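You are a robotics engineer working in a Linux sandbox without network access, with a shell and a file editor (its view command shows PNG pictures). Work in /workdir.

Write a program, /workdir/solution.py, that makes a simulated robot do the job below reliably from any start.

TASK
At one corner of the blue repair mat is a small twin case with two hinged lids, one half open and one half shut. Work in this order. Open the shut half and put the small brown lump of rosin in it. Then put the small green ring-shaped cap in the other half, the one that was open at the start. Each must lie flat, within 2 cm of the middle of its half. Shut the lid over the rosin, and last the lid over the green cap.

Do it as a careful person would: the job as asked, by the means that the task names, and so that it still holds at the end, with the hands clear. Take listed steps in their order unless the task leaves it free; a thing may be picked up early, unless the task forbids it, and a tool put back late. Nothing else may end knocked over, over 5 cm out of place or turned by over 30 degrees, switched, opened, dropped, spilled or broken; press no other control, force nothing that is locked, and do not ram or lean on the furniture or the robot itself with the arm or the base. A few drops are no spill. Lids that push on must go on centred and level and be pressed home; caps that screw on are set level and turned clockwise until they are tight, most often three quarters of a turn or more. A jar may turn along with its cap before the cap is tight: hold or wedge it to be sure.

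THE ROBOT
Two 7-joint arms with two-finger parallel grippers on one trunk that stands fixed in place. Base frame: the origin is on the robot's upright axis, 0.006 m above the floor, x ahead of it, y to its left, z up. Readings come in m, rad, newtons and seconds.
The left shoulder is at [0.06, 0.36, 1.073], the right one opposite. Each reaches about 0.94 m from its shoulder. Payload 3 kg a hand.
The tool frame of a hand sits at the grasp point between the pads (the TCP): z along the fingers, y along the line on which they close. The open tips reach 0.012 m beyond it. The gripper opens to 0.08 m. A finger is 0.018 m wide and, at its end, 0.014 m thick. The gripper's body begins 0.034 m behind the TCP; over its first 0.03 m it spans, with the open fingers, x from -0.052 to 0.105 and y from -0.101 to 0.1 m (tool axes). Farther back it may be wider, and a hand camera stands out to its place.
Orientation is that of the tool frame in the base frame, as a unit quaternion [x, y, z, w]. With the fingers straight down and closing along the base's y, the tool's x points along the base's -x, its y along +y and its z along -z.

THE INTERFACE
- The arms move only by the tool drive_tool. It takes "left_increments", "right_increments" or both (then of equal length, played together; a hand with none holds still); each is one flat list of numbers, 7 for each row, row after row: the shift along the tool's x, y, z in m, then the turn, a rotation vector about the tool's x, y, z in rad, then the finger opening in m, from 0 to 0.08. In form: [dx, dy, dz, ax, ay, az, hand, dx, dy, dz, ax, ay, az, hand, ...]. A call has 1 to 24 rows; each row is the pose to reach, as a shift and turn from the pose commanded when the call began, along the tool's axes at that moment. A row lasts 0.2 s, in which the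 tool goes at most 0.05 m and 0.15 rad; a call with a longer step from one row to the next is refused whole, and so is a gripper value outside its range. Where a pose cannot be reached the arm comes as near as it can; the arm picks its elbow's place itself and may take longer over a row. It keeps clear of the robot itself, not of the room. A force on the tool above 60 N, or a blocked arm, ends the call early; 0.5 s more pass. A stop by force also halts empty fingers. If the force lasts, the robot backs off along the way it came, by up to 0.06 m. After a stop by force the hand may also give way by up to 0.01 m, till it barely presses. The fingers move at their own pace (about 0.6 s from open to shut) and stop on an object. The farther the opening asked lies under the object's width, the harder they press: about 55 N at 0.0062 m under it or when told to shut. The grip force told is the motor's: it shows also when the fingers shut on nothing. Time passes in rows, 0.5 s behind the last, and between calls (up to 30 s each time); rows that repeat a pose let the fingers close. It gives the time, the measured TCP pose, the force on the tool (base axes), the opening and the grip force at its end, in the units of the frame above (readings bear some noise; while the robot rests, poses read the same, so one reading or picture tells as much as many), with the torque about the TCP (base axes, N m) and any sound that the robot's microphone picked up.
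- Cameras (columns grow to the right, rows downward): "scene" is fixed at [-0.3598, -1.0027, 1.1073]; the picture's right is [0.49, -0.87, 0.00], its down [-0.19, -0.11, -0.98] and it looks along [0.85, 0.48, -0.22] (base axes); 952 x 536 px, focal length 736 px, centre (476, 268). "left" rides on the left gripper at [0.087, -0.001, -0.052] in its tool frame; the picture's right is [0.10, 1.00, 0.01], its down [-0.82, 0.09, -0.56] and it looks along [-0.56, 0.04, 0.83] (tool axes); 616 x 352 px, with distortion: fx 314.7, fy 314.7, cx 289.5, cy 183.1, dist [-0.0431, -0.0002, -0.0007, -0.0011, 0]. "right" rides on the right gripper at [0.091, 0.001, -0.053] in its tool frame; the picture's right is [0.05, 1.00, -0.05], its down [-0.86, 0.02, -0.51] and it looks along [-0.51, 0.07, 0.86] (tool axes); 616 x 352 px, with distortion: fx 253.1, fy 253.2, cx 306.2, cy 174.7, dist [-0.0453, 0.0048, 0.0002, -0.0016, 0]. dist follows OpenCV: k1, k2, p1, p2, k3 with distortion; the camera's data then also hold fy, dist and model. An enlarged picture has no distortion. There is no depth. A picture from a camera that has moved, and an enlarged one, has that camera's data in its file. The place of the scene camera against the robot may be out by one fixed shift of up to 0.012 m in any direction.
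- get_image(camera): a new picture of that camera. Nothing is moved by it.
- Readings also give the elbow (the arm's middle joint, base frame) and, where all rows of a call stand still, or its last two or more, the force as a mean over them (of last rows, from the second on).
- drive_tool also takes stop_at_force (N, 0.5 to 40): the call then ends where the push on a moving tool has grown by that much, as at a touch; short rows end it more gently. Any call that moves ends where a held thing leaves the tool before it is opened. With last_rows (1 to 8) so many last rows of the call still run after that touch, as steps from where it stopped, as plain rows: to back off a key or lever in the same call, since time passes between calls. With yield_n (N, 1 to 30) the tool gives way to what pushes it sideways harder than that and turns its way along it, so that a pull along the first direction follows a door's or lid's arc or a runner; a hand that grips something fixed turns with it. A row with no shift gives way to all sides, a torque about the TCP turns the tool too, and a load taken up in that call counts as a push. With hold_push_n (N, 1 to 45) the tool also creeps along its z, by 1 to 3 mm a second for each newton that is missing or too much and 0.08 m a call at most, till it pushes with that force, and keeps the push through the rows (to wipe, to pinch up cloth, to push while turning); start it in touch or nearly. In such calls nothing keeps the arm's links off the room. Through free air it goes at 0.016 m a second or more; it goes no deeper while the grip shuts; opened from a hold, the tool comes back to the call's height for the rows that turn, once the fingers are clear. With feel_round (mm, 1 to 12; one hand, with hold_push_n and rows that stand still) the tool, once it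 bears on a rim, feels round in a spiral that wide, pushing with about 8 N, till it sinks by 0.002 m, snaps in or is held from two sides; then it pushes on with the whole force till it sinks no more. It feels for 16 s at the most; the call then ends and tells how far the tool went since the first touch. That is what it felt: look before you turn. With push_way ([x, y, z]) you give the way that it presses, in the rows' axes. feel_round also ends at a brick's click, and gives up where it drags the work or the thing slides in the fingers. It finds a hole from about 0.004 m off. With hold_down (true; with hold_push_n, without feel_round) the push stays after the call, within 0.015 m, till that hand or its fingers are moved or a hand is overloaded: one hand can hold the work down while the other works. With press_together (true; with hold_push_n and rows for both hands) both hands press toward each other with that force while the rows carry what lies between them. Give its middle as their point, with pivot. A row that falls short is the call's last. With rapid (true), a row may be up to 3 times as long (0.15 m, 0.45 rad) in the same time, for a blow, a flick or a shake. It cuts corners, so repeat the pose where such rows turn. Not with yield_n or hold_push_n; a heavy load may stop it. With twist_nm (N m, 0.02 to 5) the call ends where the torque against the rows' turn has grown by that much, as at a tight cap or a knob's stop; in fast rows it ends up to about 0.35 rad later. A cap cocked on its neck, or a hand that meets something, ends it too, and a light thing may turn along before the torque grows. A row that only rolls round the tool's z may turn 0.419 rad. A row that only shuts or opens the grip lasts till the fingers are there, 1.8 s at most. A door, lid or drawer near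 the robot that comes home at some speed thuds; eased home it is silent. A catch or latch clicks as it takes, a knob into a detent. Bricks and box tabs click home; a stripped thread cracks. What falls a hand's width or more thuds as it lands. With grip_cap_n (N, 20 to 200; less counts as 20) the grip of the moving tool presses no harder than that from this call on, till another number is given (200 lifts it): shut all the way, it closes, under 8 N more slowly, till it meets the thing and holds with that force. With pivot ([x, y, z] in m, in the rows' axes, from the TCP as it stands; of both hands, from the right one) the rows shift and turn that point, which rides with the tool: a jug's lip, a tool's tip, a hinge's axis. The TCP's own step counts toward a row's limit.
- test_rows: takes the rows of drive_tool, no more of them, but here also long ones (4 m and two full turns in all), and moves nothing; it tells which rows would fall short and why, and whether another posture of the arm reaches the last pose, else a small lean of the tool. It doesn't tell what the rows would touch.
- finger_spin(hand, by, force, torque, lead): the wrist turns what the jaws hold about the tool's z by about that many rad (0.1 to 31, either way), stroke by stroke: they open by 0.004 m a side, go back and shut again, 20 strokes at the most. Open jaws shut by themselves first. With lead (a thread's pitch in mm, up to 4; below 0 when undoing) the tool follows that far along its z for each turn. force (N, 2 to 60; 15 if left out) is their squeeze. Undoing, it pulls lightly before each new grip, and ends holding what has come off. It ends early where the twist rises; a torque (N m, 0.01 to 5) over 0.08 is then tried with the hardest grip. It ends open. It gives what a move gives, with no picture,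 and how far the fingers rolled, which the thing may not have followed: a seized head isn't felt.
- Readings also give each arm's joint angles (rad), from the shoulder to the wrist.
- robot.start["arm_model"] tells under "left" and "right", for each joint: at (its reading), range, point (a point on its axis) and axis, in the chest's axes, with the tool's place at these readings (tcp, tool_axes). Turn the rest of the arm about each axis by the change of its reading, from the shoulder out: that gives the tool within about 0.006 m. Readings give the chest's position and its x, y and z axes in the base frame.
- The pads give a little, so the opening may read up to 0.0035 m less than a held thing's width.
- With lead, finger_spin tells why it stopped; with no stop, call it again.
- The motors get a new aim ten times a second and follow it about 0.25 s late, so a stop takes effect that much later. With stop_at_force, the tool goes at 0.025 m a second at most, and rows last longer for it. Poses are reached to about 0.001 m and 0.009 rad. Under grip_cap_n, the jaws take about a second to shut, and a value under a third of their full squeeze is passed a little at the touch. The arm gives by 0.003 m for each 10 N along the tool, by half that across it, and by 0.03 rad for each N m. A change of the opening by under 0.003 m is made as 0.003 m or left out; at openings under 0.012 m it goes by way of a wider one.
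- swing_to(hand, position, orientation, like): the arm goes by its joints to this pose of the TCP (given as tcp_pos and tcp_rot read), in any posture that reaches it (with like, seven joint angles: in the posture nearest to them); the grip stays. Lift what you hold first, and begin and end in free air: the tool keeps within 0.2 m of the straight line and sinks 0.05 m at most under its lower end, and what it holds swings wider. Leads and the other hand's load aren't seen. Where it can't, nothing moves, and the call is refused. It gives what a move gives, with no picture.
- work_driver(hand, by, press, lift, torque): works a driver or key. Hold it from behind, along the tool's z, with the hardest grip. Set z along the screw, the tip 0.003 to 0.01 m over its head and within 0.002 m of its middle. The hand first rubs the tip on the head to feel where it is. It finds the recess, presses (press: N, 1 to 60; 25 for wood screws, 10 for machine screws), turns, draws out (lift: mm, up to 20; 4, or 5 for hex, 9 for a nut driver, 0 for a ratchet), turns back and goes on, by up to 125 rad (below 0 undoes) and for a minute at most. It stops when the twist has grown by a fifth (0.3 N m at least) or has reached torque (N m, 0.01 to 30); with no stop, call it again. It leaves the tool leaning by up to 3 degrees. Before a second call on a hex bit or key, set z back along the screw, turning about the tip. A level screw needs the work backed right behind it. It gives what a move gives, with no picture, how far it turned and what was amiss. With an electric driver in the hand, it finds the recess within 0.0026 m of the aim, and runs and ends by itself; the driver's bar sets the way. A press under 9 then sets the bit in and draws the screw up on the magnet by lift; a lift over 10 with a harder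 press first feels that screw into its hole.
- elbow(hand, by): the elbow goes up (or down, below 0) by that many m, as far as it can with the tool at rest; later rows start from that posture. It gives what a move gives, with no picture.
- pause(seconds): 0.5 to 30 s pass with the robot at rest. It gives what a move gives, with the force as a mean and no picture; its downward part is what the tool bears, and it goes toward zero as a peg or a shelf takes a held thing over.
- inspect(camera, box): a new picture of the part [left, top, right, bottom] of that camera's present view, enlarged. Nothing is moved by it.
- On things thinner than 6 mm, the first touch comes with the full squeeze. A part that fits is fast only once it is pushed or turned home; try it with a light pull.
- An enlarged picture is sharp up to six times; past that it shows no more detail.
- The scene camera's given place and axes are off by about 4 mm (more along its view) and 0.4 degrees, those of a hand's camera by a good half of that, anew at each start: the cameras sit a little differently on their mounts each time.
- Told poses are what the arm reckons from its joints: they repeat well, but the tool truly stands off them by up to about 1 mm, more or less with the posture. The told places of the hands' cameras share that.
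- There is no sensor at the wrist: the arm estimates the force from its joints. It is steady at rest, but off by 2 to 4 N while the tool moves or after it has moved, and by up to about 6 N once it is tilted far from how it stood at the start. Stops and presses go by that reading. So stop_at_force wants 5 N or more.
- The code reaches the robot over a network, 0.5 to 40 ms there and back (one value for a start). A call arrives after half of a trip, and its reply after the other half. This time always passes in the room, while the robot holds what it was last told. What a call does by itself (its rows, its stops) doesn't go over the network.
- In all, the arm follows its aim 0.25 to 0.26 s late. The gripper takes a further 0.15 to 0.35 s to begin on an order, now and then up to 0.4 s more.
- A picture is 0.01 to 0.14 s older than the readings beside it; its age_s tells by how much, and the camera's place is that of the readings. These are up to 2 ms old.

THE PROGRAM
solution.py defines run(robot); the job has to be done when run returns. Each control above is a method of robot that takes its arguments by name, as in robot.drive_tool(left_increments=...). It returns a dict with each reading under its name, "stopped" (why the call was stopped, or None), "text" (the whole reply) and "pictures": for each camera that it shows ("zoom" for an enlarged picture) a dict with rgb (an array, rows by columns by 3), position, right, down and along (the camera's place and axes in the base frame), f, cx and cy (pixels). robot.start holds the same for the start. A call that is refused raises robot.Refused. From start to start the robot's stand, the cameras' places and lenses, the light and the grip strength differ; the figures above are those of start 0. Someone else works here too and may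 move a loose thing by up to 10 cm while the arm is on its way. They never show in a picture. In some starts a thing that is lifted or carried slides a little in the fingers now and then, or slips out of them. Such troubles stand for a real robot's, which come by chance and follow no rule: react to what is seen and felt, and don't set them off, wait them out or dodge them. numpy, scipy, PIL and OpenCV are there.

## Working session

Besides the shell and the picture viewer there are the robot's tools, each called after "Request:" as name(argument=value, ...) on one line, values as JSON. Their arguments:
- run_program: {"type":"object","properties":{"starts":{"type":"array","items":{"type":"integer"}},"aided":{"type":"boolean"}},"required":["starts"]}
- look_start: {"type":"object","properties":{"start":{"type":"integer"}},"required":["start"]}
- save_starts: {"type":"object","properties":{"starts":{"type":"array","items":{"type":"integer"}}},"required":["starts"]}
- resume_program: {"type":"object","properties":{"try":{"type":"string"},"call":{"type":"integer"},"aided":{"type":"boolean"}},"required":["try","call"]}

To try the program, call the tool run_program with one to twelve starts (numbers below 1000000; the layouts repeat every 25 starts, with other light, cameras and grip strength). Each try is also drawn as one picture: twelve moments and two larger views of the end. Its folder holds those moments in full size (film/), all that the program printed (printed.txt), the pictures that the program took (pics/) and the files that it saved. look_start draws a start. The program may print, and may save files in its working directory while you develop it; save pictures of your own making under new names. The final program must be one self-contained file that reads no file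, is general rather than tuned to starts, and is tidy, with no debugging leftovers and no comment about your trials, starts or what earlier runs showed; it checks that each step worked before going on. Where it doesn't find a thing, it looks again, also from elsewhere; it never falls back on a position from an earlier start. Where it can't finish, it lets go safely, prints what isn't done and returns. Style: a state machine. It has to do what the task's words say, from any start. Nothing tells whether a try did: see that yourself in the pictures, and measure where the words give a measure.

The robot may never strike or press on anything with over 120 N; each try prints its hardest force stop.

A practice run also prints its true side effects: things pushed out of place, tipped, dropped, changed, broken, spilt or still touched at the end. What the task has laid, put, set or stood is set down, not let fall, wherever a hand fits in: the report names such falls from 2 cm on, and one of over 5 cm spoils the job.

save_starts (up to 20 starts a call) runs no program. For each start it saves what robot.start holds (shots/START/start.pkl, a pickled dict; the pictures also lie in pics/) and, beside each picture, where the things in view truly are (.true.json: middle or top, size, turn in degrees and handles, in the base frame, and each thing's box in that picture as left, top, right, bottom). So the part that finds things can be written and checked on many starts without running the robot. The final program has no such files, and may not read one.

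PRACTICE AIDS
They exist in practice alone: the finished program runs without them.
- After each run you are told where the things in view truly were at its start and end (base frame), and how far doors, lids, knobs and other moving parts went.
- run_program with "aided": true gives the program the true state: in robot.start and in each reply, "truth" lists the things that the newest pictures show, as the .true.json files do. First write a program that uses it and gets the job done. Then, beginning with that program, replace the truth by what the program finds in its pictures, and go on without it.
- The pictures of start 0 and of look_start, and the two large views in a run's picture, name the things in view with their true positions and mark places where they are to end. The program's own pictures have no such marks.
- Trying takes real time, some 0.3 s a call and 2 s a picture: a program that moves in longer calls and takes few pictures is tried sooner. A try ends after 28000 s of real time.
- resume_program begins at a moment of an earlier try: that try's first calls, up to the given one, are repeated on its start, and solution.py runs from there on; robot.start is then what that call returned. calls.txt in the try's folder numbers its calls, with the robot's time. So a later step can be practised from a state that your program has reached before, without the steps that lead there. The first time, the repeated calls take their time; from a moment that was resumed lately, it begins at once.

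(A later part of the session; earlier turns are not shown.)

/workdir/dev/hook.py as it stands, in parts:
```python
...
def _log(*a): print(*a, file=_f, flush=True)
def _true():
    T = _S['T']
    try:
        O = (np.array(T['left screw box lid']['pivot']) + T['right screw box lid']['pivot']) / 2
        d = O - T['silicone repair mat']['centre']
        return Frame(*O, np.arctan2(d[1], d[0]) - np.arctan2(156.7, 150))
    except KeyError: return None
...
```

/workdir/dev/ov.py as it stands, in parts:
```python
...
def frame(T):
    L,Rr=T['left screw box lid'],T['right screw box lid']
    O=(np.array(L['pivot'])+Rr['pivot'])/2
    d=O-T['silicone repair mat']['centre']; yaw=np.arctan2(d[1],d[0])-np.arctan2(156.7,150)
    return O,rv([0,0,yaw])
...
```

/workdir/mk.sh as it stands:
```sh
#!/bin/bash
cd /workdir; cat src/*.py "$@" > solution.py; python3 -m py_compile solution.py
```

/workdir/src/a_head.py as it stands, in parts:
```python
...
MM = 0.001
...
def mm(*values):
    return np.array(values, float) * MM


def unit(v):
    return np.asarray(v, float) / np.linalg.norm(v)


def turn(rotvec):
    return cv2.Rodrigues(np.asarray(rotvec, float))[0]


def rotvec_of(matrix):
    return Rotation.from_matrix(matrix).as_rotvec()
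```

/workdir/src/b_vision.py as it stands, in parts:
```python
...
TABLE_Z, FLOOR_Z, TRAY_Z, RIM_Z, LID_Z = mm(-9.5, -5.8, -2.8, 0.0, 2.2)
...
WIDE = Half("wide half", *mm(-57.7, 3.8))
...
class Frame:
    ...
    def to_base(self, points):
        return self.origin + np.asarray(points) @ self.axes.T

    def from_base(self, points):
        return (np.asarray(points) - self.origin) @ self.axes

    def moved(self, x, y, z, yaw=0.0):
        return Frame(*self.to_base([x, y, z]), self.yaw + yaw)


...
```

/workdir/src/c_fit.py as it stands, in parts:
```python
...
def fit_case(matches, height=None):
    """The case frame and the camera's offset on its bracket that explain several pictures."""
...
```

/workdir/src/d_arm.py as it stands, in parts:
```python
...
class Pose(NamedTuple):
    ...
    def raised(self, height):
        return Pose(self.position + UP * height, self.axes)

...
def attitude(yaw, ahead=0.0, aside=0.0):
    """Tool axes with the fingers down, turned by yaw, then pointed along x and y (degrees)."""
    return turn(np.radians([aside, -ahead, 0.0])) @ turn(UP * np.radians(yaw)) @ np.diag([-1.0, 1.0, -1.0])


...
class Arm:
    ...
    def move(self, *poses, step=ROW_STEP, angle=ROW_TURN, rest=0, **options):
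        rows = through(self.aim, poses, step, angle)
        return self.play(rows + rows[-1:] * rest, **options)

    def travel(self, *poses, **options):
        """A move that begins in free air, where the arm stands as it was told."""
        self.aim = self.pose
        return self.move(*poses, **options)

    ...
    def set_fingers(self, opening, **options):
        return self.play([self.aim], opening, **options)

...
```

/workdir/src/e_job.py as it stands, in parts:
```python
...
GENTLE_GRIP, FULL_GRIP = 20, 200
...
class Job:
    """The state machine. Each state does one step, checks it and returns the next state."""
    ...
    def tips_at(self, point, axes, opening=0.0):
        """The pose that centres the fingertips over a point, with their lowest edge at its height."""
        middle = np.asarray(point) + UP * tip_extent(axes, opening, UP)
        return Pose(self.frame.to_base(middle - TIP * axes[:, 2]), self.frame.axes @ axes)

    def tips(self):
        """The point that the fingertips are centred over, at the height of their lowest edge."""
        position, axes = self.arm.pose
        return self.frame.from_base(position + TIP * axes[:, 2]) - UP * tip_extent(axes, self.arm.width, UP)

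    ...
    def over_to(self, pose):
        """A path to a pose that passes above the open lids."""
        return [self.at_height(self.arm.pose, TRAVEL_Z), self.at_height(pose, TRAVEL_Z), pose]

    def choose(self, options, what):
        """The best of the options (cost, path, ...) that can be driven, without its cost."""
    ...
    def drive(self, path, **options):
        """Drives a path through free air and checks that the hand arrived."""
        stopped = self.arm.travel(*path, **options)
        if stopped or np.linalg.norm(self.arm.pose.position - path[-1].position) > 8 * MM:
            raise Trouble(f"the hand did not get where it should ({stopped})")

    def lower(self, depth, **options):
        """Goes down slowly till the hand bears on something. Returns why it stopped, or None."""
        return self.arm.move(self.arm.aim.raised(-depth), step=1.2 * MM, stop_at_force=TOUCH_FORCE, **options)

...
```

```bash
cd /workdir && cat > dev/x3.py <<'E'

def pry_catch(self):
    arm = self.arm
    self.frame = F = _true().moved(0, 0, -0.8 * MM)
    span = WIDE.left - WIDE.right
    pose = self.tips_at(mm(-30, -27, 7), attitude(0, 0, 0), span + 6 * MM)
    self.drive(self.over_to(pose), opening=span + 6 * MM)
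    arm.travel(pose.raised(-3 * MM)); self.lower(8 * MM)
    _log('      want rim', self.tips() * 1000)
    arm.move(arm.aim, opening=span - 13 * MM, grip_cap_n=FULL_GRIP, rest=4)
    arm.set_fingers(span + 8 * MM)
    arm.travel(pose)

    opening = 21 * MM
    toe, heel = np.array([-8.6 * MM, opening / 2 + 5 * MM, 11.6 * MM]), np.array([8.6 * MM, -opening / 2 - 7 * MM, 11.6 * MM])
    axes = attitude(0, 3, 1.5)
    above = Pose(F.to_base(mm(-55, -27, 8) - axes @ toe), F.axes @ axes)
    arm.travel(above, opening=opening, rest=3)
    def at(p): return F.from_base(arm.pose.position + arm.pose.axes @ p)
    def wrench(): return np.append(arm.force, arm.torque)
    arm.move(above.raised(-6 * MM), step=2 * MM)
    zero = wrench()
    def say(*w0):
        a, b = arm.pose.axes @ toe, arm.pose.axes @ heel
        w = wrench() - zero
        m, r = (w[3:] - np.cross(b, w[:3])) @ F.axes, (a - b) @ F.axes
        _log('      want', *w0, 'HL', np.array([m[2], -m[0]]) / r[1], 'toe', at(toe) * 1000, 'heel', at(heel) * 1000)
    self.lower(10 * MM); say('touch')
    p = at(toe)
    arm.move(Pose(F.to_base([-51.2 * MM, -27 * MM, p[2] + 0.5 * MM] - axes @ toe), F.axes @ axes), step=1.2 * MM, rest=1); say('tab')
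    start = arm.pose
    C = np.array([0.15e-3, 0.15e-3, 0.3e-3, 0.018, 0.018, 0.018])
    plan = [(18, 4, 0), (32, 10, 0), (42, 20, 0), (44, 30, 0), (44, 36, 0), (44, 38, 0)] + [(44, 38 + 0.5 * L, L) for L in range(6, 66, 6)]
    for D, H, L in plan:
        a, b = arm.pose.axes @ toe, arm.pose.axes @ heel
        fa, fb = F.axes @ [-H, 0, -L], F.axes @ [H - min(20, 0.6 * H), 0, D + L]
        want = np.append(fa + fb, np.cross(a, fa) + np.cross(b, fb))
        step = -C * (want + zero - wrench())
        u = unit(a - b)
        back = rotvec_of(start.axes @ arm.pose.axes.T)
        step[3:] += u * (0.5 * back @ u - step[3:] @ u)
        if L == 0:
            step[3:5] = 0.5 * back[:2]
        if arm.move(Pose(arm.aim.position + step[:3], turn(step[3:]) @ arm.aim.axes), step=2 * MM): break
        say((round(H), L))
        if at(toe)[2] > 2 * MM: break
    arm.move(arm.pose, step=3 * MM)
    arm.travel(Pose(arm.pose.position + F.axes @ mm(-4, 0, 2), arm.pose.axes), step=3 * MM)
    arm.travel(arm.pose.raised(0.02))
Job.pry_catch = pry_catch
E
./mk.sh dev/hook.py dev/x3.py
```

```text
(no output)
```

Request:
run_program(starts=[8,14], aided=true)

```text
start 8: the program ran to its end; ended at 54 s after 37 calls; force stops 0; side effects: the hand isn't clear of mat lid right; picture: runs/021_start8/film.png
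truly, at the start (base frame, m): right screw box lid middle [0.846, 0.396, 0.798], turned to -0.0 degrees (shut 0.0, open 110.0); rosin lump middle [0.725, 0.351, 0.793], turned -93.0 degrees; silicone repair mat middle [0.717, 0.27, 0.793], turned -91.0 degrees; green tube cap middle [0.651, 0.343, 0.792], turned 90.0 degrees; left screw box lid middle [0.879, 0.449, 0.819], turned to 110.0 degrees (shut 0.0, open 110.0); yellow-capped screwdriver middle [0.609, 0.072, 0.795], turned -160.0 degrees; bamboo toothbrush middle [0.655, 0.072, 0.798], turned 26.0 degrees; old phone battery middle [0.635, 0.171, 0.796], turned -96.0 degrees; green screwdriver middle [0.66, 0.062, 0.795], turned -157.0 degrees; opened phone middle [0.636, 0.182, 0.796], turned -96.0 degrees; curved paper cutting middle [0.592, -0.036, 0.79], its own corners [[0.575, -0.036, 0.79], [0.573, -0.041, 0.79], [0.611, -0.042, 0.79], [0.61, -0.027, 0.79]], 100% lying open; plastic pry sheet middle [0.649, -0.039, 0.791], its own corners [[0.63, -0.013, 0.791], [0.625, -0.06, 0.791], [0.689, -0.059, 0.791], [0.683, -0.013, 0.791]], 100% lying open; long paper cutting middle [0.687, -0.013, 0.789], its own corners [[0.659, 0.014, 0.787], [0.697, -0.052, 0.791], [0.704, -0.043, 0.79], [0.683, 0.014, 0.788]], 100% lying open; computer mouse middle [0.635, -0.115, 0.806], turned -89.0 degrees; mouse wheel middle [0.66, -0.115, 0.809], turned to -0.0 degrees (shut 0.0, open 360.0); alcohol bottle cap middle [0.691, 0.52, 0.967], turned -14.0 degrees
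truly, at the end (base frame, m): right screw box lid middle [0.847, 0.397, 0.799], turned to 4.6 degrees (shut 0.0, open 110.0); rosin lump middle [0.726, 0.352, 0.793], turned -93.0 degrees; silicone repair mat middle [0.717, 0.271, 0.793], turned -91.0 degrees; green tube cap middle [0.652, 0.343, 0.792], turned 90.0 degrees; left screw box lid middle [0.88, 0.45, 0.819], turned to 110.0 degrees (shut 0.0, open 110.0); spare logic board middle [0.804, 0.387, 0.792], turned -90.0 degrees; camera module middle [0.8, 0.41, 0.792], turned 97.0 degrees; spare charging board middle [0.803, 0.442, 0.792], turned -115.0 degrees; board cover plate middle [0.796, 0.467, 0.794], turned -99.0 degrees; phone back cover middle [0.7, 0.422, 0.794], turned -92.0 degrees; SIM tray middle [0.686, 0.438, 0.793], turned -104.0 degrees; alcohol bottle middle [0.691, 0.52, 0.877], turned -14.0 degrees; left desk drawer middle [0.753, 0.236, 0.69], slid to 0.0 (shut 0.0, open 0.31); alcohol bottle cap middle [0.691, 0.52, 0.967], turned -14.0 degrees; opened phone middle [0.636, 0.183, 0.796], turned -96.0 degrees; antenna board middle [0.816, 0.118, 0.793], turned 0.0 degrees
truly, parts that move: right screw box lid turns from 0 (shut) to 110 (open) degrees: -0 at the start, -0 to 4.6 on the way, 4.6 at the end; left screw box lid turns from 0 (shut) to 110 (open) degrees: 110 at the start, 110 to 110 on the way, 110 at the end; mouse wheel turns from 0 (shut) to 360 (open) degrees: -0 at the start, -0 to -0 on the way, -0 at the end; left desk drawer slides from 0 (shut) to 310 (open) mm: 0 at the start, 0 to 0 on the way, 0 at the end
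Not done: open the shut half; put the rosin in; put the green cap in; shut the wide half; shut the narrow half

start 14: the program ran to its end; ended at 51 s after 36 calls; force stops 0; side effects: the hand isn't clear of mat lid right; picture: runs/021_start14/film.png
truly, at the start (base frame, m): right screw box lid middle [0.767, -0.296, 0.791], turned to -0.0 degrees (shut 0.0, open 110.0); rosin lump middle [0.645, -0.25, 0.787], turned -134.0 degrees; silicone repair mat middle [0.585, -0.305, 0.786], turned -133.0 degrees; green tube cap middle [0.592, -0.205, 0.786], turned 35.0 degrees; left screw box lid middle [0.825, -0.277, 0.813], turned to 106.1 degrees (shut 0.0, open 110.0); nozzle cap middle [0.603, -0.559, 0.898], turned 178.0 degrees; green screwdriver middle [0.406, -0.424, 0.788], turned 161.0 degrees; bamboo toothbrush middle [0.409, -0.413, 0.791], turned -16.0 degrees; yellow-capped screwdriver middle [0.374, -0.383, 0.788], turned 158.0 degrees; laptop's Ctrl key middle [0.568, -0.588, 0.854], slid to -0.0 (shut 0.0, open 0.002); front camera module middle [0.502, -0.48, 0.786], turned -84.0 degrees; laptop's Fn key middle [0.553, -0.603, 0.854], slid to -0.0 (shut 0.0, open 0.002); long paper cutting middle [0.376, -0.499, 0.783], its own corners [[0.373, -0.46, 0.781], [0.358, -0.534, 0.784], [0.37, -0.532, 0.784], [0.391, -0.475, 0.781]], 100% lying open; old phone battery middle [0.459, -0.326, 0.789], turned -137.0 degrees; laptop's Home key middle [0.539, -0.618, 0.854], slid to -0.0 (shut 0.0, open 0.002); SIM card middle [0.509, -0.496, 0.784], turned -112.0 degrees
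truly, at the end (base frame, m): right screw box lid middle [0.764, -0.3, 0.791], turned to -0.0 degrees (shut 0.0, open 110.0); rosin lump middle [0.644, -0.253, 0.787], turned -135.0 degrees; silicone repair mat middle [0.583, -0.307, 0.786], turned -133.0 degrees; green tube cap middle [0.591, -0.207, 0.786], turned 35.0 degrees; left screw box lid middle [0.823, -0.281, 0.813], turned to 106.2 degrees (shut 0.0, open 110.0); spare logic board middle [0.728, -0.279, 0.785], turned -136.0 degrees; camera module middle [0.742, -0.26, 0.786], turned 49.0 degrees; spare charging board middle [0.762, -0.237, 0.786], turned -157.0 degrees; board cover plate middle [0.773, -0.214, 0.788], turned -141.0 degrees; phone back cover middle [0.672, -0.183, 0.788], turned -134.0 degrees; SIM tray middle [0.672, -0.162, 0.786], turned -146.0 degrees; alcohol bottle middle [0.737, -0.107, 0.871], turned -41.0 degrees; left desk drawer middle [0.591, -0.355, 0.683], slid to 0.0 (shut 0.0, open 0.31); alcohol bottle cap middle [0.737, -0.107, 0.96], turned -41.0 degrees; toothpick middle [0.57, -0.485, 0.785], turned -49.0 degrees; opened phone middle [0.465, -0.319, 0.789], turned -138.0 degrees
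truly, parts that move: right screw box lid turns from 0 (shut) to 110 (open) degrees: -0 at the start, -0 to 0.1 on the way, -0 at the end; left screw box lid turns from 0 (shut) to 110 (open) degrees: 106.1 at the start, 106.1 to 106.2 on the way, 106.2 at the end; laptop's Ctrl key slides from 0 (shut) to 2 (open) mm: -0 at the start, -0 to -0 on the way, -0 at the end; laptop's Fn key slides from 0 (shut) to 2 (open) mm: -0 at the start, -0 to -0 on the way, -0 at the end; laptop's Home key slides from 0 (shut) to 2 (open) mm: -0 at the start, -0 to -0 on the way, -0 at the end; left desk drawer slides from 0 (shut) to 310 (open) mm: 0 at the start, 0 to 0 on the way, 0 at the end
Not done: open the shut half; put the rosin in; put the green cap in; shut the wide half; shut the narrow half
```

```bash
cd /workdir && ./xl runs/021_start8 runs/021_start14 | cut -c1-190
```

```text
== runs/021_start8
 fit (array([-0.3, -0.3, -0.5]), -0.1) mount [-1. -0.5 -0.8 -0.2 -4.4 2.2] res [0.3 0.4 0.4]
 t22.4 att [ 0.1 0. -0.2] w68.0 g0 F [ 1.5 0. -1.3] M [ 0.1 0.1 -0.2] lid -0.0 (0 0 0) 
 t23.1 att [ 0.1 0. -0.2] w68.0 g0 F [ 1.5 -0.2 -0.7] M [ 0.3 0.1 -0.1] lid -0.0 (0 0 0) 
 t25.3 att [ 0.1 0. -0.1] w68.0 g0 F [ 0.7 -0.4 -0.6] M [0.2 0.1 0.1] lid -0.0 (0 0 0) row 7 (left): touch as w want rim [-30.4 -26.7 -0.7]
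 t27.2 att [ 0.1 0. -0.1] w60.7 g60 F [ 2.5 2.1 -0.8] M [-0.3 -0.1 -0.2] lid 0.1 (-1 0 0) 
 t28.6 att [ 0.1 -0.1 -0.1] w69.7 g0 F [ 1.5 0.1 -0.5] M [-0. 0.3 -0.1] lid -0.0 (-1 0 0) 
 t29.3 att [ 0.1 0. -0.1] w69.7 g0 F [ 1.9 -0.4 -1.2] M [ 0.3 -0. -0. ] lid -0.0 (-1 0 0) 
 t31.2 att [-0.4 3.1 1.6] w20.9 g0 F [ 1.8 -1. -0.4] M [ 0.1 0.3 -0.1] lid -0.0 (-1 0 0) 
 t32.5 att [-0.4 3.1 1.6] w20.9 g0 F [ 1.4 -1.3 0.5] M [0.3 0.1 0.1] lid -0.0 (-1 0 0) 
 t34.5 att [-0.3 3. 1.6] w20.9 g0 F [ 0.9 -0.3 0.5] M [ 0.2 0.1 -0.1] lid -0.0 (0 0 0) row 7 (left): touch as w want touch HL [-5.9 4. ] toe [-55.2 -27.3 -1.4] heel [-72.5 -60.2 -3.2]
 t36.0 att [0.2 3. 1.6] w20.9 g0 F [ 1. -0.3 -0.4] M [ 0. 0.1 -0.1] lid -0.0 (0 0 0) want tab HL [-4.7 9.3] toe [-50.8 -26.9 -1.5] heel [-67.8 -59.9 -3.3]
 t37.1 att [-0.4 3.1 1.5] w20.9 g0 F [-2.8 0.2 7.7] M [-0.3 0.2 -0.1] lid -0.0 (0 0 0) want (4, 0) HL [-3.5 14.5] toe [-50.3 -27. -1.7] heel [-67.7 -59.8 -3.5]
 t38.4 att [-0.5 3. 1.2] w21.1 g0 F [-10.8 -1. 20.2] M [-0.5 0.4 -0.1] lid -0.0 (0 0 0) want (10, 0) HL [-1.1 13.1] toe [-50.3 -27. -2. ] heel [-67.7 -59.8 -3.6]
 t39.7 att [-1.5 2.8 0.9] w21.1 g0 F [-16.8 -1. 32.1] M [-0.5 0.6 -0.1] lid -0.0 (0 0 0) want (20, 0) HL [1.6 7. ] toe [-49.8 -27.8 -1.9] heel [-67.8 -60.3 -3.3]
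 t40.6 att [-2.6 3.2 1.3] w21.1 g0 F [-16.9 -0.9 38. ] M [-0.6 0.8 -0.2] lid -0.0 (0 0 0) want (30, 0) HL [0.3 8.1] toe [-49.2 -28. -1.6] heel [-67.8 -60.2 -3.4]
 t41.4 att [-3.6 3.1 1.4] w21.1 g1 F [-18.9 -1.3 41.5] M [-0.6 0.8 -0.3] lid -0.0 (0 0 0) want (36, 0) HL [-2. 6.1] toe [-48.6 -28.4 -1.6] heel [-67.8 -60.2 -3.4]
 t42.1 att [-4.7 3.2 0.9] w21.1 g1 F [-18.8 -2.3 43.6] M [-0.6 0.7 -0.3] lid -0.0 (0 0 0) want (38, 0) HL [-2.1 6. ] toe [-47.9 -28.3 -1.7] heel [-67.7 -59.8 -3.3]
 t42.8 att [-5.1 2.8 1.2] w21.2 g2 F [-19.9 -2.4 44.2] M [-0.7 0.7 0.3] lid 0.0 (0 0 0) want (41, 6) HL [17.9 7.4] toe [-47.7 -28.5 -1.7] heel [-67.7 -59.8 -3.3]
 t43.5 att [-5.2 3.3 1.5] w20.9 g0 F [-15.6 -2.5 43.1] M [-0.6 0.8 0.9] lid -0.0 (0 0 0) want (44, 12) HL [32.2 6.6] toe [-47.6 -28.7 -1.3] heel [-67.7 -60. -3.3]
 t44.2 att [-5.4 3.3 1.7] w20.7 g0 F [-17.9 -3.4 44.6] M [-0.6 0.8 0.8] lid -0.0 (0 0 0) want (47, 18) HL [32.5 4.5] toe [-47.6 -28.8 -1.3] heel [-67.7 -60. -3.4]
 t44.9 att [-5.9 3.8 3.1] w20.2 g0 F [-18.6 -3.3 44.2] M [-0.4 0.6 1.3] lid -0.0 (0 0 0) want (50, 24) HL [47. 0.] toe [-47.3 -29.2 -0.4] heel [-67.7 -60.3 -3.4]
 t45.6 att [-7. 4.5 3.8] w20.7 g0 F [-20.8 -2.8 44.9] M [-0.6 0.7 0.5] lid 0.1 (0 0 0) want (53, 30) HL [23.9 4.7] toe [-46.7 -29.4 0.2] heel [-67.6 -60. -3.5]
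 t46.5 att [-7.8 4.6 4. ] w21.1 g0 F [-15.3 -2.4 43.8] M [-0.9 1. 0.7] lid 0.2 (0 0 0) want (56, 36) HL [26.6 18.3] toe [-46.3 -29.6 0.2] heel [-67.6 -59.9 -3.6]
 t47.2 att [-8.1 4.6 4.4] w21.1 g1 F [-15.6 -2. 45. ] M [-1.2 1.1 0.9] lid 0.2 (0 0 0) want (59, 42) HL [35.2 27.2] toe [-46.1 -29.7 0.4] heel [-67.6 -59.8 -3.7]
 t47.9 att [-8.6 5. 5.1] w21.2 g3 F [-16.5 -0.7 44.7] M [-1.3 1.3 1.3] lid 0.8 (0 0 0) want (62, 48) HL [49.9 30.9] toe [-46.1 -29.8 0.9] heel [-67.7 -59.7 -3.7]
 t48.6 att [-9. 5.8 6.3] w21.4 g4 F [-20.8 -1.6 46.7] M [-0.8 0.8 1.4] lid 2.0 (0 0 0) want (65, 54) HL [55.2 12.7] toe [-46. -29.9 1.8] heel [-67.7 -59.6 -3.7]
 t49.4 att [-9.7 7.6 8.3] w22.0 g6 F [-21.6 -2.1 44.3] M [-0.3 0.5 1.3] lid 4.1 (0 0 0) want (68, 60) HL [50.6 -1.8] toe [-45.7 -30. 3.5] heel [-67.4 -59.3 -3.8]
 t51.9 att [-9.4 7.6 8.4] w20.9 g0 F [-1.4 -1.2 1.7] M [0.3 0.2 0. ] lid 4.4 (0 0 0) 
 t52.8 att [-9.5 7.6 8.3] w20.9 g0 F [ 2.1 -0.5 -1.2] M [ 0.2 0.1 -0.1] lid 4.6 (0 0 0) 
 t53.6 att [-9.5 7.6 8.3] w20.9 g0 F [ 3.1 -0.4 -0.2] M [0.2 0.4 0. ] lid 4.6 (0 0 0) 
END ['open the shut half', 'put the rosin in', 'put the green cap in', 'shut the wide half', 'shut the narrow half'] {'find the blue mat': 1, 'make out the case': 1}
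== runs/021_start14
 fit (array([-0.3, 0.1, -1.5]), 0.2) mount [ 4.4 2.6 1.7 3.2 2.3 -0.4] res [0.2 0.3 0.4]
 t20.7 att [ 0. -0. 0.1] w68.0 g0 F [0.5 0.3 0.5] M [-0.1 0.1 0. ] lid -0.0 (0 0 0) 
 t21.4 att [ 0. -0. 0.1] w68.0 g0 F [ 0.5 0.5 -0.3] M [-0.1 0.1 0.1] lid -0.0 (0 0 0) 
 t23.5 att [ 0. -0.1 0.2] w68.0 g0 F [-0.1 1.7 -1. ] M [-0.2 0.1 0.2] lid -0.0 (0 0 0) row 7 (right): touch as want rim [-29.7 -27.3 -0.3]
 t25.4 att [ 0. -0.1 0.2] w61.0 g21 F [-0.1 1.9 -0.9] M [-0. 0.1 0.1] lid 0.1 (0 0 0) 
 t27.0 att [ 0. -0.1 0.2] w69.9 g0 F [ 0. 0.8 -0.2] M [-0.1 0.1 0.1] lid -0.0 (1 -4 0) 
 t27.7 att [0. 0.4 0.2] w69.9 g0 F [ 0.3 0.1 -0.5] M [ 0.1 0.2 -0. ] lid -0.0 (1 -4 0) 
 t29.0 att [-0. 2.6 1.4] w21.1 g0 F [1. 1.1 0.6] M [-0.1 0.2 0. ] lid -0.0 (1 -4 0) 
 t30.3 att [-0. 2.7 1.3] w21.1 g0 F [-0.1 0.6 0.2] M [-0. 0. 0.1] lid -0.0 (1 -4 0) 
 t32.3 att [-0. 2.7 1.3] w21.1 g0 F [0.8 0.9 0.9] M [-0.1 0.2 0.1] lid -0.0 (1 -4 0) row 7 (right): touch as want touch HL [0.2 0.7] toe [-55.5 -26.9 -1. ] heel [-72.7 -59.8 -2.6]
 t33.8 att [0.1 3.1 1.2] w20.8 g0 F [-0.8 0.3 -0.3] M [-0.1 -0. 0. ] lid -0.0 (1 -4 0) want tab HL [-1.2 1.1] toe [-50.6 -27. -0.8] heel [-67.7 -60. -2.4]
 t34.9 att [0.1 3.1 1.3] w21.1 g0 F [-3.5 -3.1 8.7] M [-0.1 0.1 0. ] lid -0.0 (1 -4 0) want (4, 0) HL [-0.9 -3.3] toe [-50.6 -27. -1.3] heel [-67.6 -60. -2.9]
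 t36.2 att [-0.2 3. 1.5] w21.1 g0 F [-9. -6.5 21.6] M [-0.1 0.2 0.1] lid -0.0 (1 -4 0) want (10, 0) HL [ 3.8 -12.7] toe [-50.3 -26.5 -1.7] heel [-67.5 -59.5 -3.5]
 t37.5 att [-0.4 3. 1.7] w21.3 g0 F [-11.8 -7.9 32. ] M [-0.1 0.2 0.2] lid -0.0 (1 -4 0) want (20, 0) HL [ 6.4 -16.6] toe [-50.1 -26.6 -1.9] heel [-67.4 -59.4 -3.7]
 t38.5 att [-0.8 3.2 1.5] w21.3 g1 F [-13.3 -8.3 37.9] M [-0.1 0.4 0.3] lid -0.0 (1 -5 0) want (30, 0) HL [ 12.6 -21.1] toe [-49.8 -26.5 -2. ] heel [-67.4 -59.3 -3.8]
 t39.4 att [-0.9 3.1 1.6] w21.3 g1 F [-16.1 -8.2 42. ] M [-0.1 0.4 0.3] lid -0.0 (1 -5 0) want (36, 0) HL [ 13.1 -23.7] toe [-49.6 -26.5 -2.1] heel [-67.3 -59.2 -3.9]
 t40.1 att [-1.5 2.9 1.6] w21.3 g1 F [-16.3 -4.5 41.7] M [-0. 0.4 0.3] lid -0.0 (1 -5 0) want (38, 0) HL [ 15.1 -23.6] toe [-49.3 -26.7 -2.1] heel [-67.3 -59.2 -3.9]
 t40.8 att [-2.6 3.7 2. ] w21.3 g1 F [-17.2 -3.9 43.2] M [-0.1 0.4 0.2] lid -0.0 (1 -5 0) want (41, 6) HL [ 11.1 -21. ] toe [-48.8 -27. -2. ] heel [-67.4 -59.2 -4.3]
 t41.5 att [-4. 4. 2.6] w20.5 g0 F [-14.5 0.3 42.5] M [-0.5 0.5 0.1] lid -0.0 (1 -5 0) want (44, 12) HL [ 6.1 -7.7] toe [-48.1 -27. -1.7] heel [-67.4 -58.7 -4.5]
 t42.2 att [-5.3 4.3 3.4] w20.5 g0 F [-18.4 -1.1 44.1] M [-0.5 0.4 0. ] lid -0.0 (1 -5 0) want (47, 18) HL [ 6.6 -8.6] toe [-47.5 -27.2 -1.6] heel [-67.4 -58.4 -5. ]
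 t42.9 att [-6.4 4.8 4. ] w20.5 g0 F [-15.5 0.7 44.4] M [-0.7 0.7 0.2] lid -0.0 (1 -5 0) want (50, 24) HL [10.4 -0.3] toe [-47.1 -27.6 -1.4] heel [-67.6 -58.4 -5.3]
 t43.6 att [-7.5 5.7 4.8] w20.3 g0 F [-19.8 -0.7 45. ] M [-0.6 0.4 0.2] lid 0.0 (1 -5 0) want (53, 30) HL [14.8 -4.8] toe [-46.8 -27.8 -0.8] heel [-67.8 -58.2 -5.4]
 t44.4 att [-8.4 6.5 6.1] w19.4 g0 F [-20. -2.5 45.3] M [-0.7 0.5 0.6] lid -0.0 (1 -5 0) want (56, 36) HL [26.5 -1.6] toe [-46.2 -28.5 -0.2] heel [-67.5 -58.4 -5.9]
 t45.1 att [-8.9 7.2 7.3] w19.2 g0 F [-18.1 -1.2 44. ] M [-0.9 0.6 0.8] lid 0.0 (1 -5 0) want (59, 42) HL [33.4 6.3] toe [-46.2 -28.8 0.4] heel [-67.6 -58.5 -6.1]
 t46.0 att [-10.5 7.7 8.6] w19.7 g0 F [-19.7 -1.2 45.2] M [-0.8 0.5 0.3] lid -0.0 (1 -5 0) want (62, 48) HL [16.3 3.2] toe [-45.3 -29.2 1.4] heel [-67.5 -58.2 -6.1]
 t46.7 att [-12.1 8.8 10.1] w19.2 g0 F [-21. -4.7 45.3] M [-0.6 0.5 0.4] lid -0.0 (1 -5 0) want (65, 54) HL [19.5 -3.1] toe [-45. -30.8 2.3] heel [-67.8 -59. -6.3]
 t49.0 att [-12.1 8.9 9.9] w21.3 g0 F [-3.7 -1.1 7.8] M [-0.3 0.2 -0.2] lid -0.0 (1 -5 0) 
 t49.9 att [-12.1 9.2 10.1] w20.8 g0 F [3.7 0.8 3.9] M [-0.2 0.1 -0.1] lid -0.0 (1 -5 0) 
 t50.6 att [-12. 8.9 10. ] w21.1 g0 F [-0.3 0.3 -0.6] M [-0. -0. -0.1] lid -0.0 (1 -5 0) 
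END ['open the shut half', 'put the rosin in', 'put the green cap in', 'shut the wide half', 'shut the narrow half'] {'find the blue mat': 1, 'make out the case': 1}
```

```bash
cd /workdir && cat > dev/x4.py <<'E'

LEVER_OPENING = 34 * MM
TOE, HEEL = mm(-8.6, 17, 11.6), mm(8.6, -24, 11.6)
HOLD_DOWN = np.array([-18.0, 0.0, 44.0])
GIVE = mm(0.15, 0.15, 0.3)

def pry_catch(self):
    arm = self.arm
    T0 = _true().moved(0, 0, -0.8 * MM)
    def at(p, F=None): return (F or self.frame).from_base(arm.pose.position + arm.pose.axes @ p)
    def wrench(): return np.append(arm.force, arm.torque)
    def say(*w0):
        a, b = arm.pose.axes @ TOE, arm.pose.axes @ HEEL
        w = wrench() - zero
        m, r = (w[3:] - np.cross(b, w[:3])) @ T0.axes, (a - b) @ T0.axes
        _log('      want', *w0, 'HL', np.array([m[2], -m[0]]) / r[1], 'toe', at(TOE, T0) * 1000, 'heel', at(HEEL, T0) * 1000, 'lag', np.degrees(rotvec_of(arm.aim.axes @ arm.pose.axes.T) @ T0.axes))
    def toe_at(point, axes): return Pose(self.frame.to_base(point - axes @ TOE), self.frame.axes @ axes)
    options = []
    for ahead in range(2, 11, 2):
        axes = attitude(3, ahead, 5.3 - 0.42 * ahead)
        options.append((ahead, [*self.over_to(toe_at(mm(-50, -19, 12), axes)), toe_at(mm(-50, -19, 6), axes), toe_at(mm(-42, -19, 0), axes)], axes))
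    path, axes = self.choose(options, "the shut lid")
    self.drive(path[:3], opening=LEVER_OPENING)
    arm.travel(path[3], rest=2)
    zero = wrench()
    self.lower(12 * MM); say('touch')
    rim_height = self.frame.to_base(at(HEEL))[2] + RIM_Z - TRAY_Z
    self.frame, self.mount = fit_case(self.matches, rim_height)
    arm.move(toe_at(mm(-45, -19, 1.1), axes), step=1.5 * MM); say('lid')
    def press(spin):
        miss = (arm.force - zero[:3]) @ self.frame.axes - HOLD_DOWN
        shift = self.frame.axes @ (GIVE * miss * min(1, 18 / np.linalg.norm(miss)))
        return arm.move(Pose(arm.aim.position + shift, turn(self.frame.axes @ np.radians(spin)) @ seated.axes), step=2 * MM)
    seated = arm.aim
    for twist in (0, 0, 0, 0.8, 1.6, 2.4):
        press([0, 0, -twist]); say('press')
    low = at(TOE)[2]
    for roll in np.arange(0.7, 11, 0.7):
        lag = np.degrees(rotvec_of(arm.aim.axes @ arm.pose.axes.T) @ self.frame.axes[:, 0])
        twist = max(twist, 2.2 + 0.55 * lag)
        stopped = press([roll, 0, -twist]); say('%.1f %.1f' % (roll, twist))
        if stopped or at(TOE)[2] > low + 3 * MM: break
    arm.move(arm.pose, step=3 * MM)
    arm.travel(Pose(arm.pose.position + self.frame.axes @ mm(-3, 0, 2), arm.pose.axes), step=3 * MM)
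    arm.travel(arm.pose.raised(0.02))
Job.pry_catch = pry_catch
E
./mk.sh dev/hook.py dev/x4.py
```

```text
(no output)
```

Request:
run_program(starts=[14,29], aided=true)

```text
start 14: the program ran to its end; ended at 41 s after 28 calls; force stops 0; side effects: the hand isn't clear of mat lid right; picture: runs/022_start14/film.png
truly, at the start (base frame, m): right screw box lid middle [0.767, -0.296, 0.791], turned to -0.0 degrees (shut 0.0, open 110.0); rosin lump middle [0.645, -0.25, 0.787], turned -134.0 degrees; silicone repair mat middle [0.585, -0.305, 0.786], turned -133.0 degrees; green tube cap middle [0.592, -0.205, 0.786], turned 35.0 degrees; left screw box lid middle [0.825, -0.277, 0.813], turned to 106.1 degrees (shut 0.0, open 110.0); nozzle cap middle [0.603, -0.559, 0.898], turned 178.0 degrees; green screwdriver middle [0.406, -0.424, 0.788], turned 161.0 degrees; bamboo toothbrush middle [0.409, -0.413, 0.791], turned -16.0 degrees; yellow-capped screwdriver middle [0.374, -0.383, 0.788], turned 158.0 degrees; laptop's Ctrl key middle [0.568, -0.588, 0.854], slid to -0.0 (shut 0.0, open 0.002); front camera module middle [0.502, -0.48, 0.786], turned -84.0 degrees; laptop's Fn key middle [0.553, -0.603, 0.854], slid to -0.0 (shut 0.0, open 0.002); long paper cutting middle [0.376, -0.499, 0.783], its own corners [[0.373, -0.46, 0.781], [0.358, -0.534, 0.784], [0.37, -0.532, 0.784], [0.391, -0.475, 0.781]], 100% lying open; old phone battery middle [0.459, -0.326, 0.789], turned -137.0 degrees; laptop's Home key middle [0.539, -0.618, 0.854], slid to -0.0 (shut 0.0, open 0.002); SIM card middle [0.509, -0.496, 0.784], turned -112.0 degrees
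truly, at the end (base frame, m): right screw box lid middle [0.767, -0.298, 0.791], turned to -0.0 degrees (shut 0.0, open 110.0); rosin lump middle [0.646, -0.251, 0.787], turned -134.0 degrees; silicone repair mat middle [0.586, -0.306, 0.786], turned -133.0 degrees; green tube cap middle [0.593, -0.206, 0.786], turned 35.0 degrees; left screw box lid middle [0.825, -0.278, 0.813], turned to 106.2 degrees (shut 0.0, open 110.0); spare logic board middle [0.728, -0.276, 0.785], turned -131.0 degrees; camera module middle [0.74, -0.256, 0.786], turned 56.0 degrees; spare charging board middle [0.764, -0.235, 0.786], turned -156.0 degrees; board cover plate middle [0.775, -0.211, 0.788], turned -140.0 degrees; phone back cover middle [0.673, -0.181, 0.788], turned -134.0 degrees; SIM tray middle [0.674, -0.16, 0.786], turned -145.0 degrees; alcohol bottle middle [0.737, -0.107, 0.871], turned -41.0 degrees; left desk drawer middle [0.591, -0.355, 0.683], slid to 0.0 (shut 0.0, open 0.31); alcohol bottle cap middle [0.737, -0.107, 0.96], turned -41.0 degrees; toothpick middle [0.573, -0.484, 0.785], turned -48.0 degrees; opened phone middle [0.468, -0.318, 0.789], turned -137.0 degrees
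truly, parts that move: right screw box lid turns from 0 (shut) to 110 (open) degrees: -0 at the start, -0 to -0 on the way, -0 at the end; left screw box lid turns from 0 (shut) to 110 (open) degrees: 106.1 at the start, 106.1 to 106.2 on the way, 106.2 at the end; laptop's Ctrl key slides from 0 (shut) to 2 (open) mm: -0 at the start, -0 to -0 on the way, -0 at the end; laptop's Fn key slides from 0 (shut) to 2 (open) mm: -0 at the start, -0 to -0 on the way, -0 at the end; laptop's Home key slides from 0 (shut) to 2 (open) mm: -0 at the start, -0 to -0 on the way, -0 at the end; left desk drawer slides from 0 (shut) to 310 (open) mm: 0 at the start, 0 to 0 on the way, 0 at the end
Not done: open the shut half; put the rosin in; put the green cap in; shut the wide half; shut the narrow half

start 29: the program ran to its end; ended at 44 s after 29 calls; force stops 0; side effects: the hand isn't clear of mat lid right; picture: runs/022_start29/film.png
truly, at the start (base frame, m): right screw box lid middle [0.776, 0.307, 0.794], turned to -0.0 degrees (shut 0.0, open 110.0); rosin lump middle [0.654, 0.265, 0.79], turned -94.0 degrees; silicone repair mat middle [0.644, 0.184, 0.789], turned -93.0 degrees; green tube cap middle [0.58, 0.256, 0.789], turned -108.0 degrees; left screw box lid middle [0.807, 0.36, 0.817], turned to 101.8 degrees (shut 0.0, open 110.0); alcohol bottle cap middle [0.624, 0.435, 0.963], turned -16.0 degrees; alcohol bottle middle [0.624, 0.435, 0.874], turned -16.0 degrees; SIM tray middle [0.617, 0.352, 0.789], turned -105.0 degrees; phone back cover middle [0.63, 0.336, 0.791], turned -93.0 degrees; curved paper cutting middle [0.512, -0.118, 0.787], its own corners [[0.494, -0.119, 0.787], [0.492, -0.123, 0.787], [0.531, -0.125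, 0.787], [0.53, -0.111, 0.787]], 100% lying open; yellow-capped screwdriver middle [0.531, -0.012, 0.791], turned -162.0 degrees
truly, at the end (base frame, m): right screw box lid middle [0.78, 0.306, 0.794], turned to -0.0 degrees (shut 0.0, open 110.0); rosin lump middle [0.657, 0.264, 0.79], turned -95.0 degrees; silicone repair mat middle [0.646, 0.184, 0.789], turned -93.0 degrees; green tube cap middle [0.583, 0.256, 0.789], turned -109.0 degrees; left screw box lid middle [0.811, 0.358, 0.817], turned to 101.8 degrees (shut 0.0, open 110.0); spare logic board middle [0.737, 0.298, 0.788], turned -92.0 degrees; camera module middle [0.733, 0.321, 0.789], turned 95.0 degrees; spare charging board middle [0.738, 0.353, 0.789], turned -117.0 degrees; board cover plate middle [0.731, 0.378, 0.791], turned -101.0 degrees; phone back cover middle [0.634, 0.336, 0.791], turned -94.0 degrees; SIM tray middle [0.621, 0.352, 0.789], turned -106.0 degrees; alcohol bottle middle [0.624, 0.435, 0.874], turned -16.0 degrees; left desk drawer middle [0.679, 0.149, 0.686], slid to 0.0 (shut 0.0, open 0.31); alcohol bottle cap middle [0.624, 0.435, 0.963], turned -16.0 degrees; opened phone middle [0.563, 0.099, 0.792], turned -98.0 degrees; antenna board middle [0.74, 0.029, 0.789], turned -2.0 degrees
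truly, parts that move: right screw box lid turns from 0 (shut) to 110 (open) degrees: -0 at the start, -0 to -0 on the way, -0 at the end; left screw box lid turns from 0 (shut) to 110 (open) degrees: 101.8 at the start, 101.8 to 101.8 on the way, 101.8 at the end; left desk drawer slides from 0 (shut) to 310 (open) mm: 0 at the start, 0 to 0 on the way, 0 at the end
Not done: open the shut half; put the rosin in; put the green cap in; shut the wide half; shut the narrow half
```

```bash
cd /workdir && ./xl runs/022_start14 runs/022_start29 | sed 's/ M \[[^]]*\]//; s/want //' | cut -c1-200
```

```text
== runs/022_start14
 fit (array([ 0. , -0.1, -1.6]), 0.1) mount [ 4.6 2.4 1.8 2.5 -0.4 -0.6] res [0.3 0.4 0.3]
 t21.3 att [2.9 1.7 4.2] w33.8 g0 F [ 0.7 0.8 -0.1] lid -0.0 (0 0 0) 
 t22.4 att [2.9 1.7 4.7] w33.8 g0 F [0.1 0.2 0.5] lid -0.0 (0 0 0) 
 t24.5 att [2.9 1.8 4.6] w33.8 g0 F [-0.3 0.3 0. ] lid -0.0 (0 0 0) row 8 (right): touch as touch HL [2.8 0.3] toe [-50.4 -18.4 1.1] heel [-65.3 -60.1 -2.7] lag [0. 0. 0.]
 fit (array([ 0. , -0.1, -0.7]), 0.1) mount [ 4.6 2.9 1.1 2.5 -0.3 -0.6] res [0.3 0.4 0.3]
 t25.9 att [2.9 1.9 4.5] w33.8 g0 F [-8.7 0.6 2. ] lid -0.0 (1 0 0) lid HL [3.3 1.8] toe [-48.7 -18.7 1.4] heel [-63.6 -60.5 -2.4] lag [-0.1 -0.1 -0. ]
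 t27.0 att [2.7 2.2 4.3] w34.3 g1 F [-12.2 -3.1 11. ] lid -0.0 (1 -1 0) press HL [2. 0.4] toe [-48.5 -18.5 1.2] heel [-63.6 -60.2 -2.5] lag [0.2 0.2 0.3]
 t28.1 att [2.6 2.2 4.2] w34.6 g2 F [-17.1 -4.9 21.9] lid -0.0 (1 -1 0) press HL [2.8 0.3] toe [-48.4 -18.3 0.9] heel [-63.5 -60. -2.7] lag [0.3 0.2 0.4]
 t29.2 att [2.6 2.2 4. ] w34.6 g2 F [-18.5 -5.5 31.4] lid -0.0 (1 -1 0) press HL [4. 0.] toe [-48.4 -18.3 0.7] heel [-63.5 -60. -2.8] lag [0.4 0.1 0.4]
 t30.4 att [2.1 2. 3.7] w34.8 g2 F [-19.1 -6.3 36.9] lid -0.0 (1 -1 0) press HL [9.5 0. ] toe [-48.1 -18.4 0.2] heel [-63.6 -59.9 -3. ] lag [ 0.8 -0.1 0.1]
 t31.4 att [1.7 2. 3.8] w34.6 g1 F [-17.6 -4.8 40.1] lid -0.0 (1 -1 0) press HL [11.3 1.3] toe [-47.8 -18.6 0.3] heel [-63.6 -60. -3.1] lag [ 0.6 -0.1 -0.4]
 t32.1 att [1. 2.1 3.6] w34.3 g1 F [-17.2 -4. 41.8] lid -0.0 (1 -1 0) press HL [14.1 -1.4] toe [-47.3 -18.9 0.1] heel [-63.6 -60.1 -3.1] lag [ 0.8 -0. -0.4]
 t32.8 att [0.9 2.1 4.2] w33.8 g0 F [-18.4 -2.6 43.4] lid -0.0 (1 -1 0) 0.7 2.6 HL [12.3 -1.4] toe [-47.2 -19. 0.7] heel [-63.6 -60.2 -2.9] lag [ 0.9 -0. -0.6]
 t33.5 att [0.7 2.2 5. ] w33.5 g0 F [-16.9 -0.8 42.3] lid -0.0 (1 -1 0) 1.4 2.7 HL [9.3 0.4] toe [-47.1 -19.2 1.2] heel [-63.5 -60.3 -3.1] lag [ 0.8 0. -0.5]
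 t34.2 att [0.5 2.3 5.6] w33.8 g0 F [-18.2 -4.5 45.3] lid -0.0 (1 -1 0) 2.1 2.7 HL [ 9.5 -3.2] toe [-47. -19.1 1.6] heel [-63.6 -60.1 -3.1] lag [ 0.9 0.1 -0.4]
 t34.9 att [0.5 2.3 6.3] w33.5 g0 F [-17.1 -2.7 44.7] lid -0.0 (1 -1 0) 2.8 2.7 HL [ 8.2 -2.6] toe [-46.9 -19.6 1.9] heel [-63.5 -60.5 -3.3] lag [ 0.8 0.1 -0.4]
 t35.6 att [0.4 2.2 7.2] w33.2 g0 F [-19. -1.7 45.3] lid -0.0 (1 -1 0) 3.5 2.7 HL [8.1 1.3] toe [-46.8 -19.8 2.4] heel [-63.4 -60.6 -3.4] lag [ 0.7 -0. -0.2]
 t36.4 att [0.2 2.3 7.9] w32.9 g0 F [-16.5 -1.6 45.1] lid -0.0 (1 -1 0) 4.2 2.7 HL [ 6.2 -1.2] toe [-46.7 -19.9 2.7] heel [-63.5 -60.7 -3.6] lag [ 0.6 0. -0.1]
 t37.1 att [0.2 2.1 8.7] w32.7 g0 F [-16.5 -1.2 45.2] lid -0.0 (1 -1 0) 4.9 2.7 HL [ 6. -0.4] toe [-46.6 -20.1 3.2] heel [-63.4 -60.7 -3.6] lag [ 0.5 -0.2 -0.1]
 t39.4 att [0. 2. 8.7] w33.2 g0 F [0.9 3. 2.1] lid -0.0 (1 -1 0) 
 t40.3 att [0.2 2.2 8.8] w33.8 g0 F [ 0.8 0.9 -0.7] lid -0.0 (1 -1 0) 
 t41.0 att [0. 2.3 8.7] w33.8 g0 F [ 0.6 -0.3 -0.9] lid -0.0 (1 -1 0) 
END ['open the shut half', 'put the rosin in', 'put the green cap in', 'shut the wide half', 'shut the narrow half'] {'find the blue mat': 1, 'make out the case': 1}
== runs/022_start29
 fit (array([-0.1, 1. , -2.1]), 0.2) mount [ 0.4 -1.1 0.2 1.3 4. -4.5] res [0.3 0.3 0.3]
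 t23.2 att [3.1 2.2 4.5] w34.3 g0 F [0.4 0.8 1. ] lid -0.0 (0 0 0) 
 t24.3 att [3.1 2.1 4.3] w34.3 g0 F [-0.3 1.6 0.3] lid -0.0 (0 0 0) 
 t26.4 att [3.1 2. 4.2] w34.3 g0 F [0.3 0.6 0.1] lid -0.0 (0 0 0) row 8 (left): touch as w touch HL [-0.5 -3.7] toe [-50.5 -18.4 0.7] heel [-65.3 -60.2 -2.9] lag [0. 0. 0.]
 fit (array([-0.1, 1. , -0.9]), 0.2) mount [ 0.4 -0.4 -0.8 1.3 4.1 -4.5] res [0.3 0.3 0.3]
 t27.8 att [2.7 1.8 4.2] w34.3 g0 F [-5.7 -0.2 2.1] lid -0.0 (4 -1 0) lid HL [-2.8 -2.5] toe [-47. -18.2 0.5] heel [-62. -59.9 -3.1] lag [ 0.2 -0.3 0.2]
 t28.9 att [2.6 1.8 4. ] w33.9 g0 F [-12.2 1.7 11.3] lid -0.0 (4 -1 0) press HL [-1.7 -3.4] toe [-46.8 -18.4 0.2] heel [-61.9 -60.1 -3.2] lag [ 0.5 -0.3 0.3]
 t30.0 att [2.6 1.9 3.6] w33.7 g0 F [-16.7 2.5 20.7] lid -0.0 (4 -1 0) press HL [-0.9 -3.6] toe [-46.7 -18.5 -0.1] heel [-61.8 -60.2 -3.3] lag [ 0.8 -0.1 0.3]
 t31.1 att [2.4 1.8 3.3] w33.7 g0 F [-22.5 1.5 30.6] lid -0.0 (4 -1 0) press HL [ 1.8 -4.9] toe [-46.6 -18.7 -0.4] heel [-61.8 -60.3 -3.3] lag [ 1.1 -0.2 0.6]
 t32.3 att [1.8 1.6 3.2] w33.4 g0 F [-25.4 3.5 38. ] lid -0.0 (4 -1 0) press HL [ 5.5 -5. ] toe [-46.1 -18.8 -0.6] heel [-61.8 -60.4 -3.3] lag [ 1.3 -0.5 0.3]
 t33.2 att [1.3 1.8 3. ] w33.5 g0 F [-20.5 1.7 39.6] lid -0.0 (4 -1 0) press HL [11. -7.3] toe [-45.5 -19. -0.6] heel [-61.6 -60.4 -3.3] lag [ 1.4 -0.3 0.1]
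 t34.0 att [0.9 1.9 3.2] w33.5 g0 F [-21.2 1.5 42. ] lid -0.0 (4 -1 0) press HL [11.4 -8.2] toe [-45.3 -19.1 -0.6] heel [-61.6 -60.3 -3.4] lag [ 1.2 -0.3 -0.4]
 t34.7 att [0.2 2. 3.7] w33.7 g0 F [-18.7 0.7 43.3] lid -0.0 (4 -1 0) 0.7 2.9 HL [13.4 -7.3] toe [-44.8 -19.2 -0.2] heel [-61.7 -60.3 -3.4] lag [ 1.3 -0.3 -0.2]
 t35.4 att [-0. 2.1 4.2] w33.3 g0 F [-20.1 3. 45.3] lid -0.0 (4 -1 0) 1.4 2.9 HL [ 2.4 -5.7] toe [-44.8 -19.5 0.1] heel [-61.8 -60.4 -3.5] lag [ 1.6 -0.2 0. ]
 t36.3 att [-0.2 2.2 4.9] w33.4 g0 F [-17.2 1.8 45.2] lid -0.0 (4 -1 0) 2.1 3.1 HL [ 6.8 -5.6] toe [-44.7 -19.5 0.5] heel [-61.7 -60.3 -3.6] lag [ 1.6 -0.1 -0. ]
 t37.1 att [-0.3 2.2 5.6] w33.7 g0 F [-18. -0.4 44.9] lid -0.0 (4 -1 0) 2.8 3.1 HL [ 9. -6.5] toe [-44.7 -19.5 0.9] heel [-61.8 -60.3 -3.7] lag [ 1.6 -0.1 0.1]
 t37.8 att [-0.3 2.2 6.2] w33.3 g0 F [-16.9 0.9 44.9] lid -0.0 (4 -1 0) 3.5 3.1 HL [ 7.8 -6.6] toe [-44.4 -19.8 1.3] heel [-61.6 -60.5 -3.8] lag [ 1.6 -0.2 0.1]
 t38.5 att [-0.4 2. 6.9] w33.1 g0 F [-17.6 1.2 44.9] lid -0.0 (4 -1 0) 4.2 3.1 HL [ 8. -9.] toe [-44.4 -19.9 1.7] heel [-61.6 -60.5 -3.8] lag [ 1.6 -0.3 0.1]
 t39.3 att [-0.4 2.1 7.3] w33.3 g0 F [-16.7 -0. 44.9] lid -0.0 (4 -1 0) 4.9 3.1 HL [ 7.5 -10.4] toe [-44.4 -19.9 2. ] heel [-61.6 -60.5 -3.9] lag [ 2. -0.2 0.1]
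 t40.1 att [-0.6 2. 8.4] w33.3 g0 F [-15.8 -0.4 44.3] lid -0.0 (4 -1 0) 5.6 3.3 HL [ 6.8 -7.7] toe [-44.2 -19.9 2.7] heel [-61.5 -60.4 -3.9] lag [ 1.5 -0.4 0. ]
 t42.2 att [-0.5 1.6 8.4] w34.2 g0 F [ 0.1 -0.3 3. ] lid -0.0 (4 -1 0) 
 t43.2 att [-0.7 1.9 8.5] w34.3 g0 F [-0.4 -0.7 -0.1] lid -0.0 (4 -1 0) 
 t43.9 att [-0.7 1.9 8.5] w34.3 g0 F [-0.9 1.5 -0.7] lid -0.0 (4 -1 0) 
END ['open the shut half', 'put the rosin in', 'put the green cap in', 'shut the wide half', 'shut the narrow half'] {'find the blue mat': 1, 'make out the case': 1}
```

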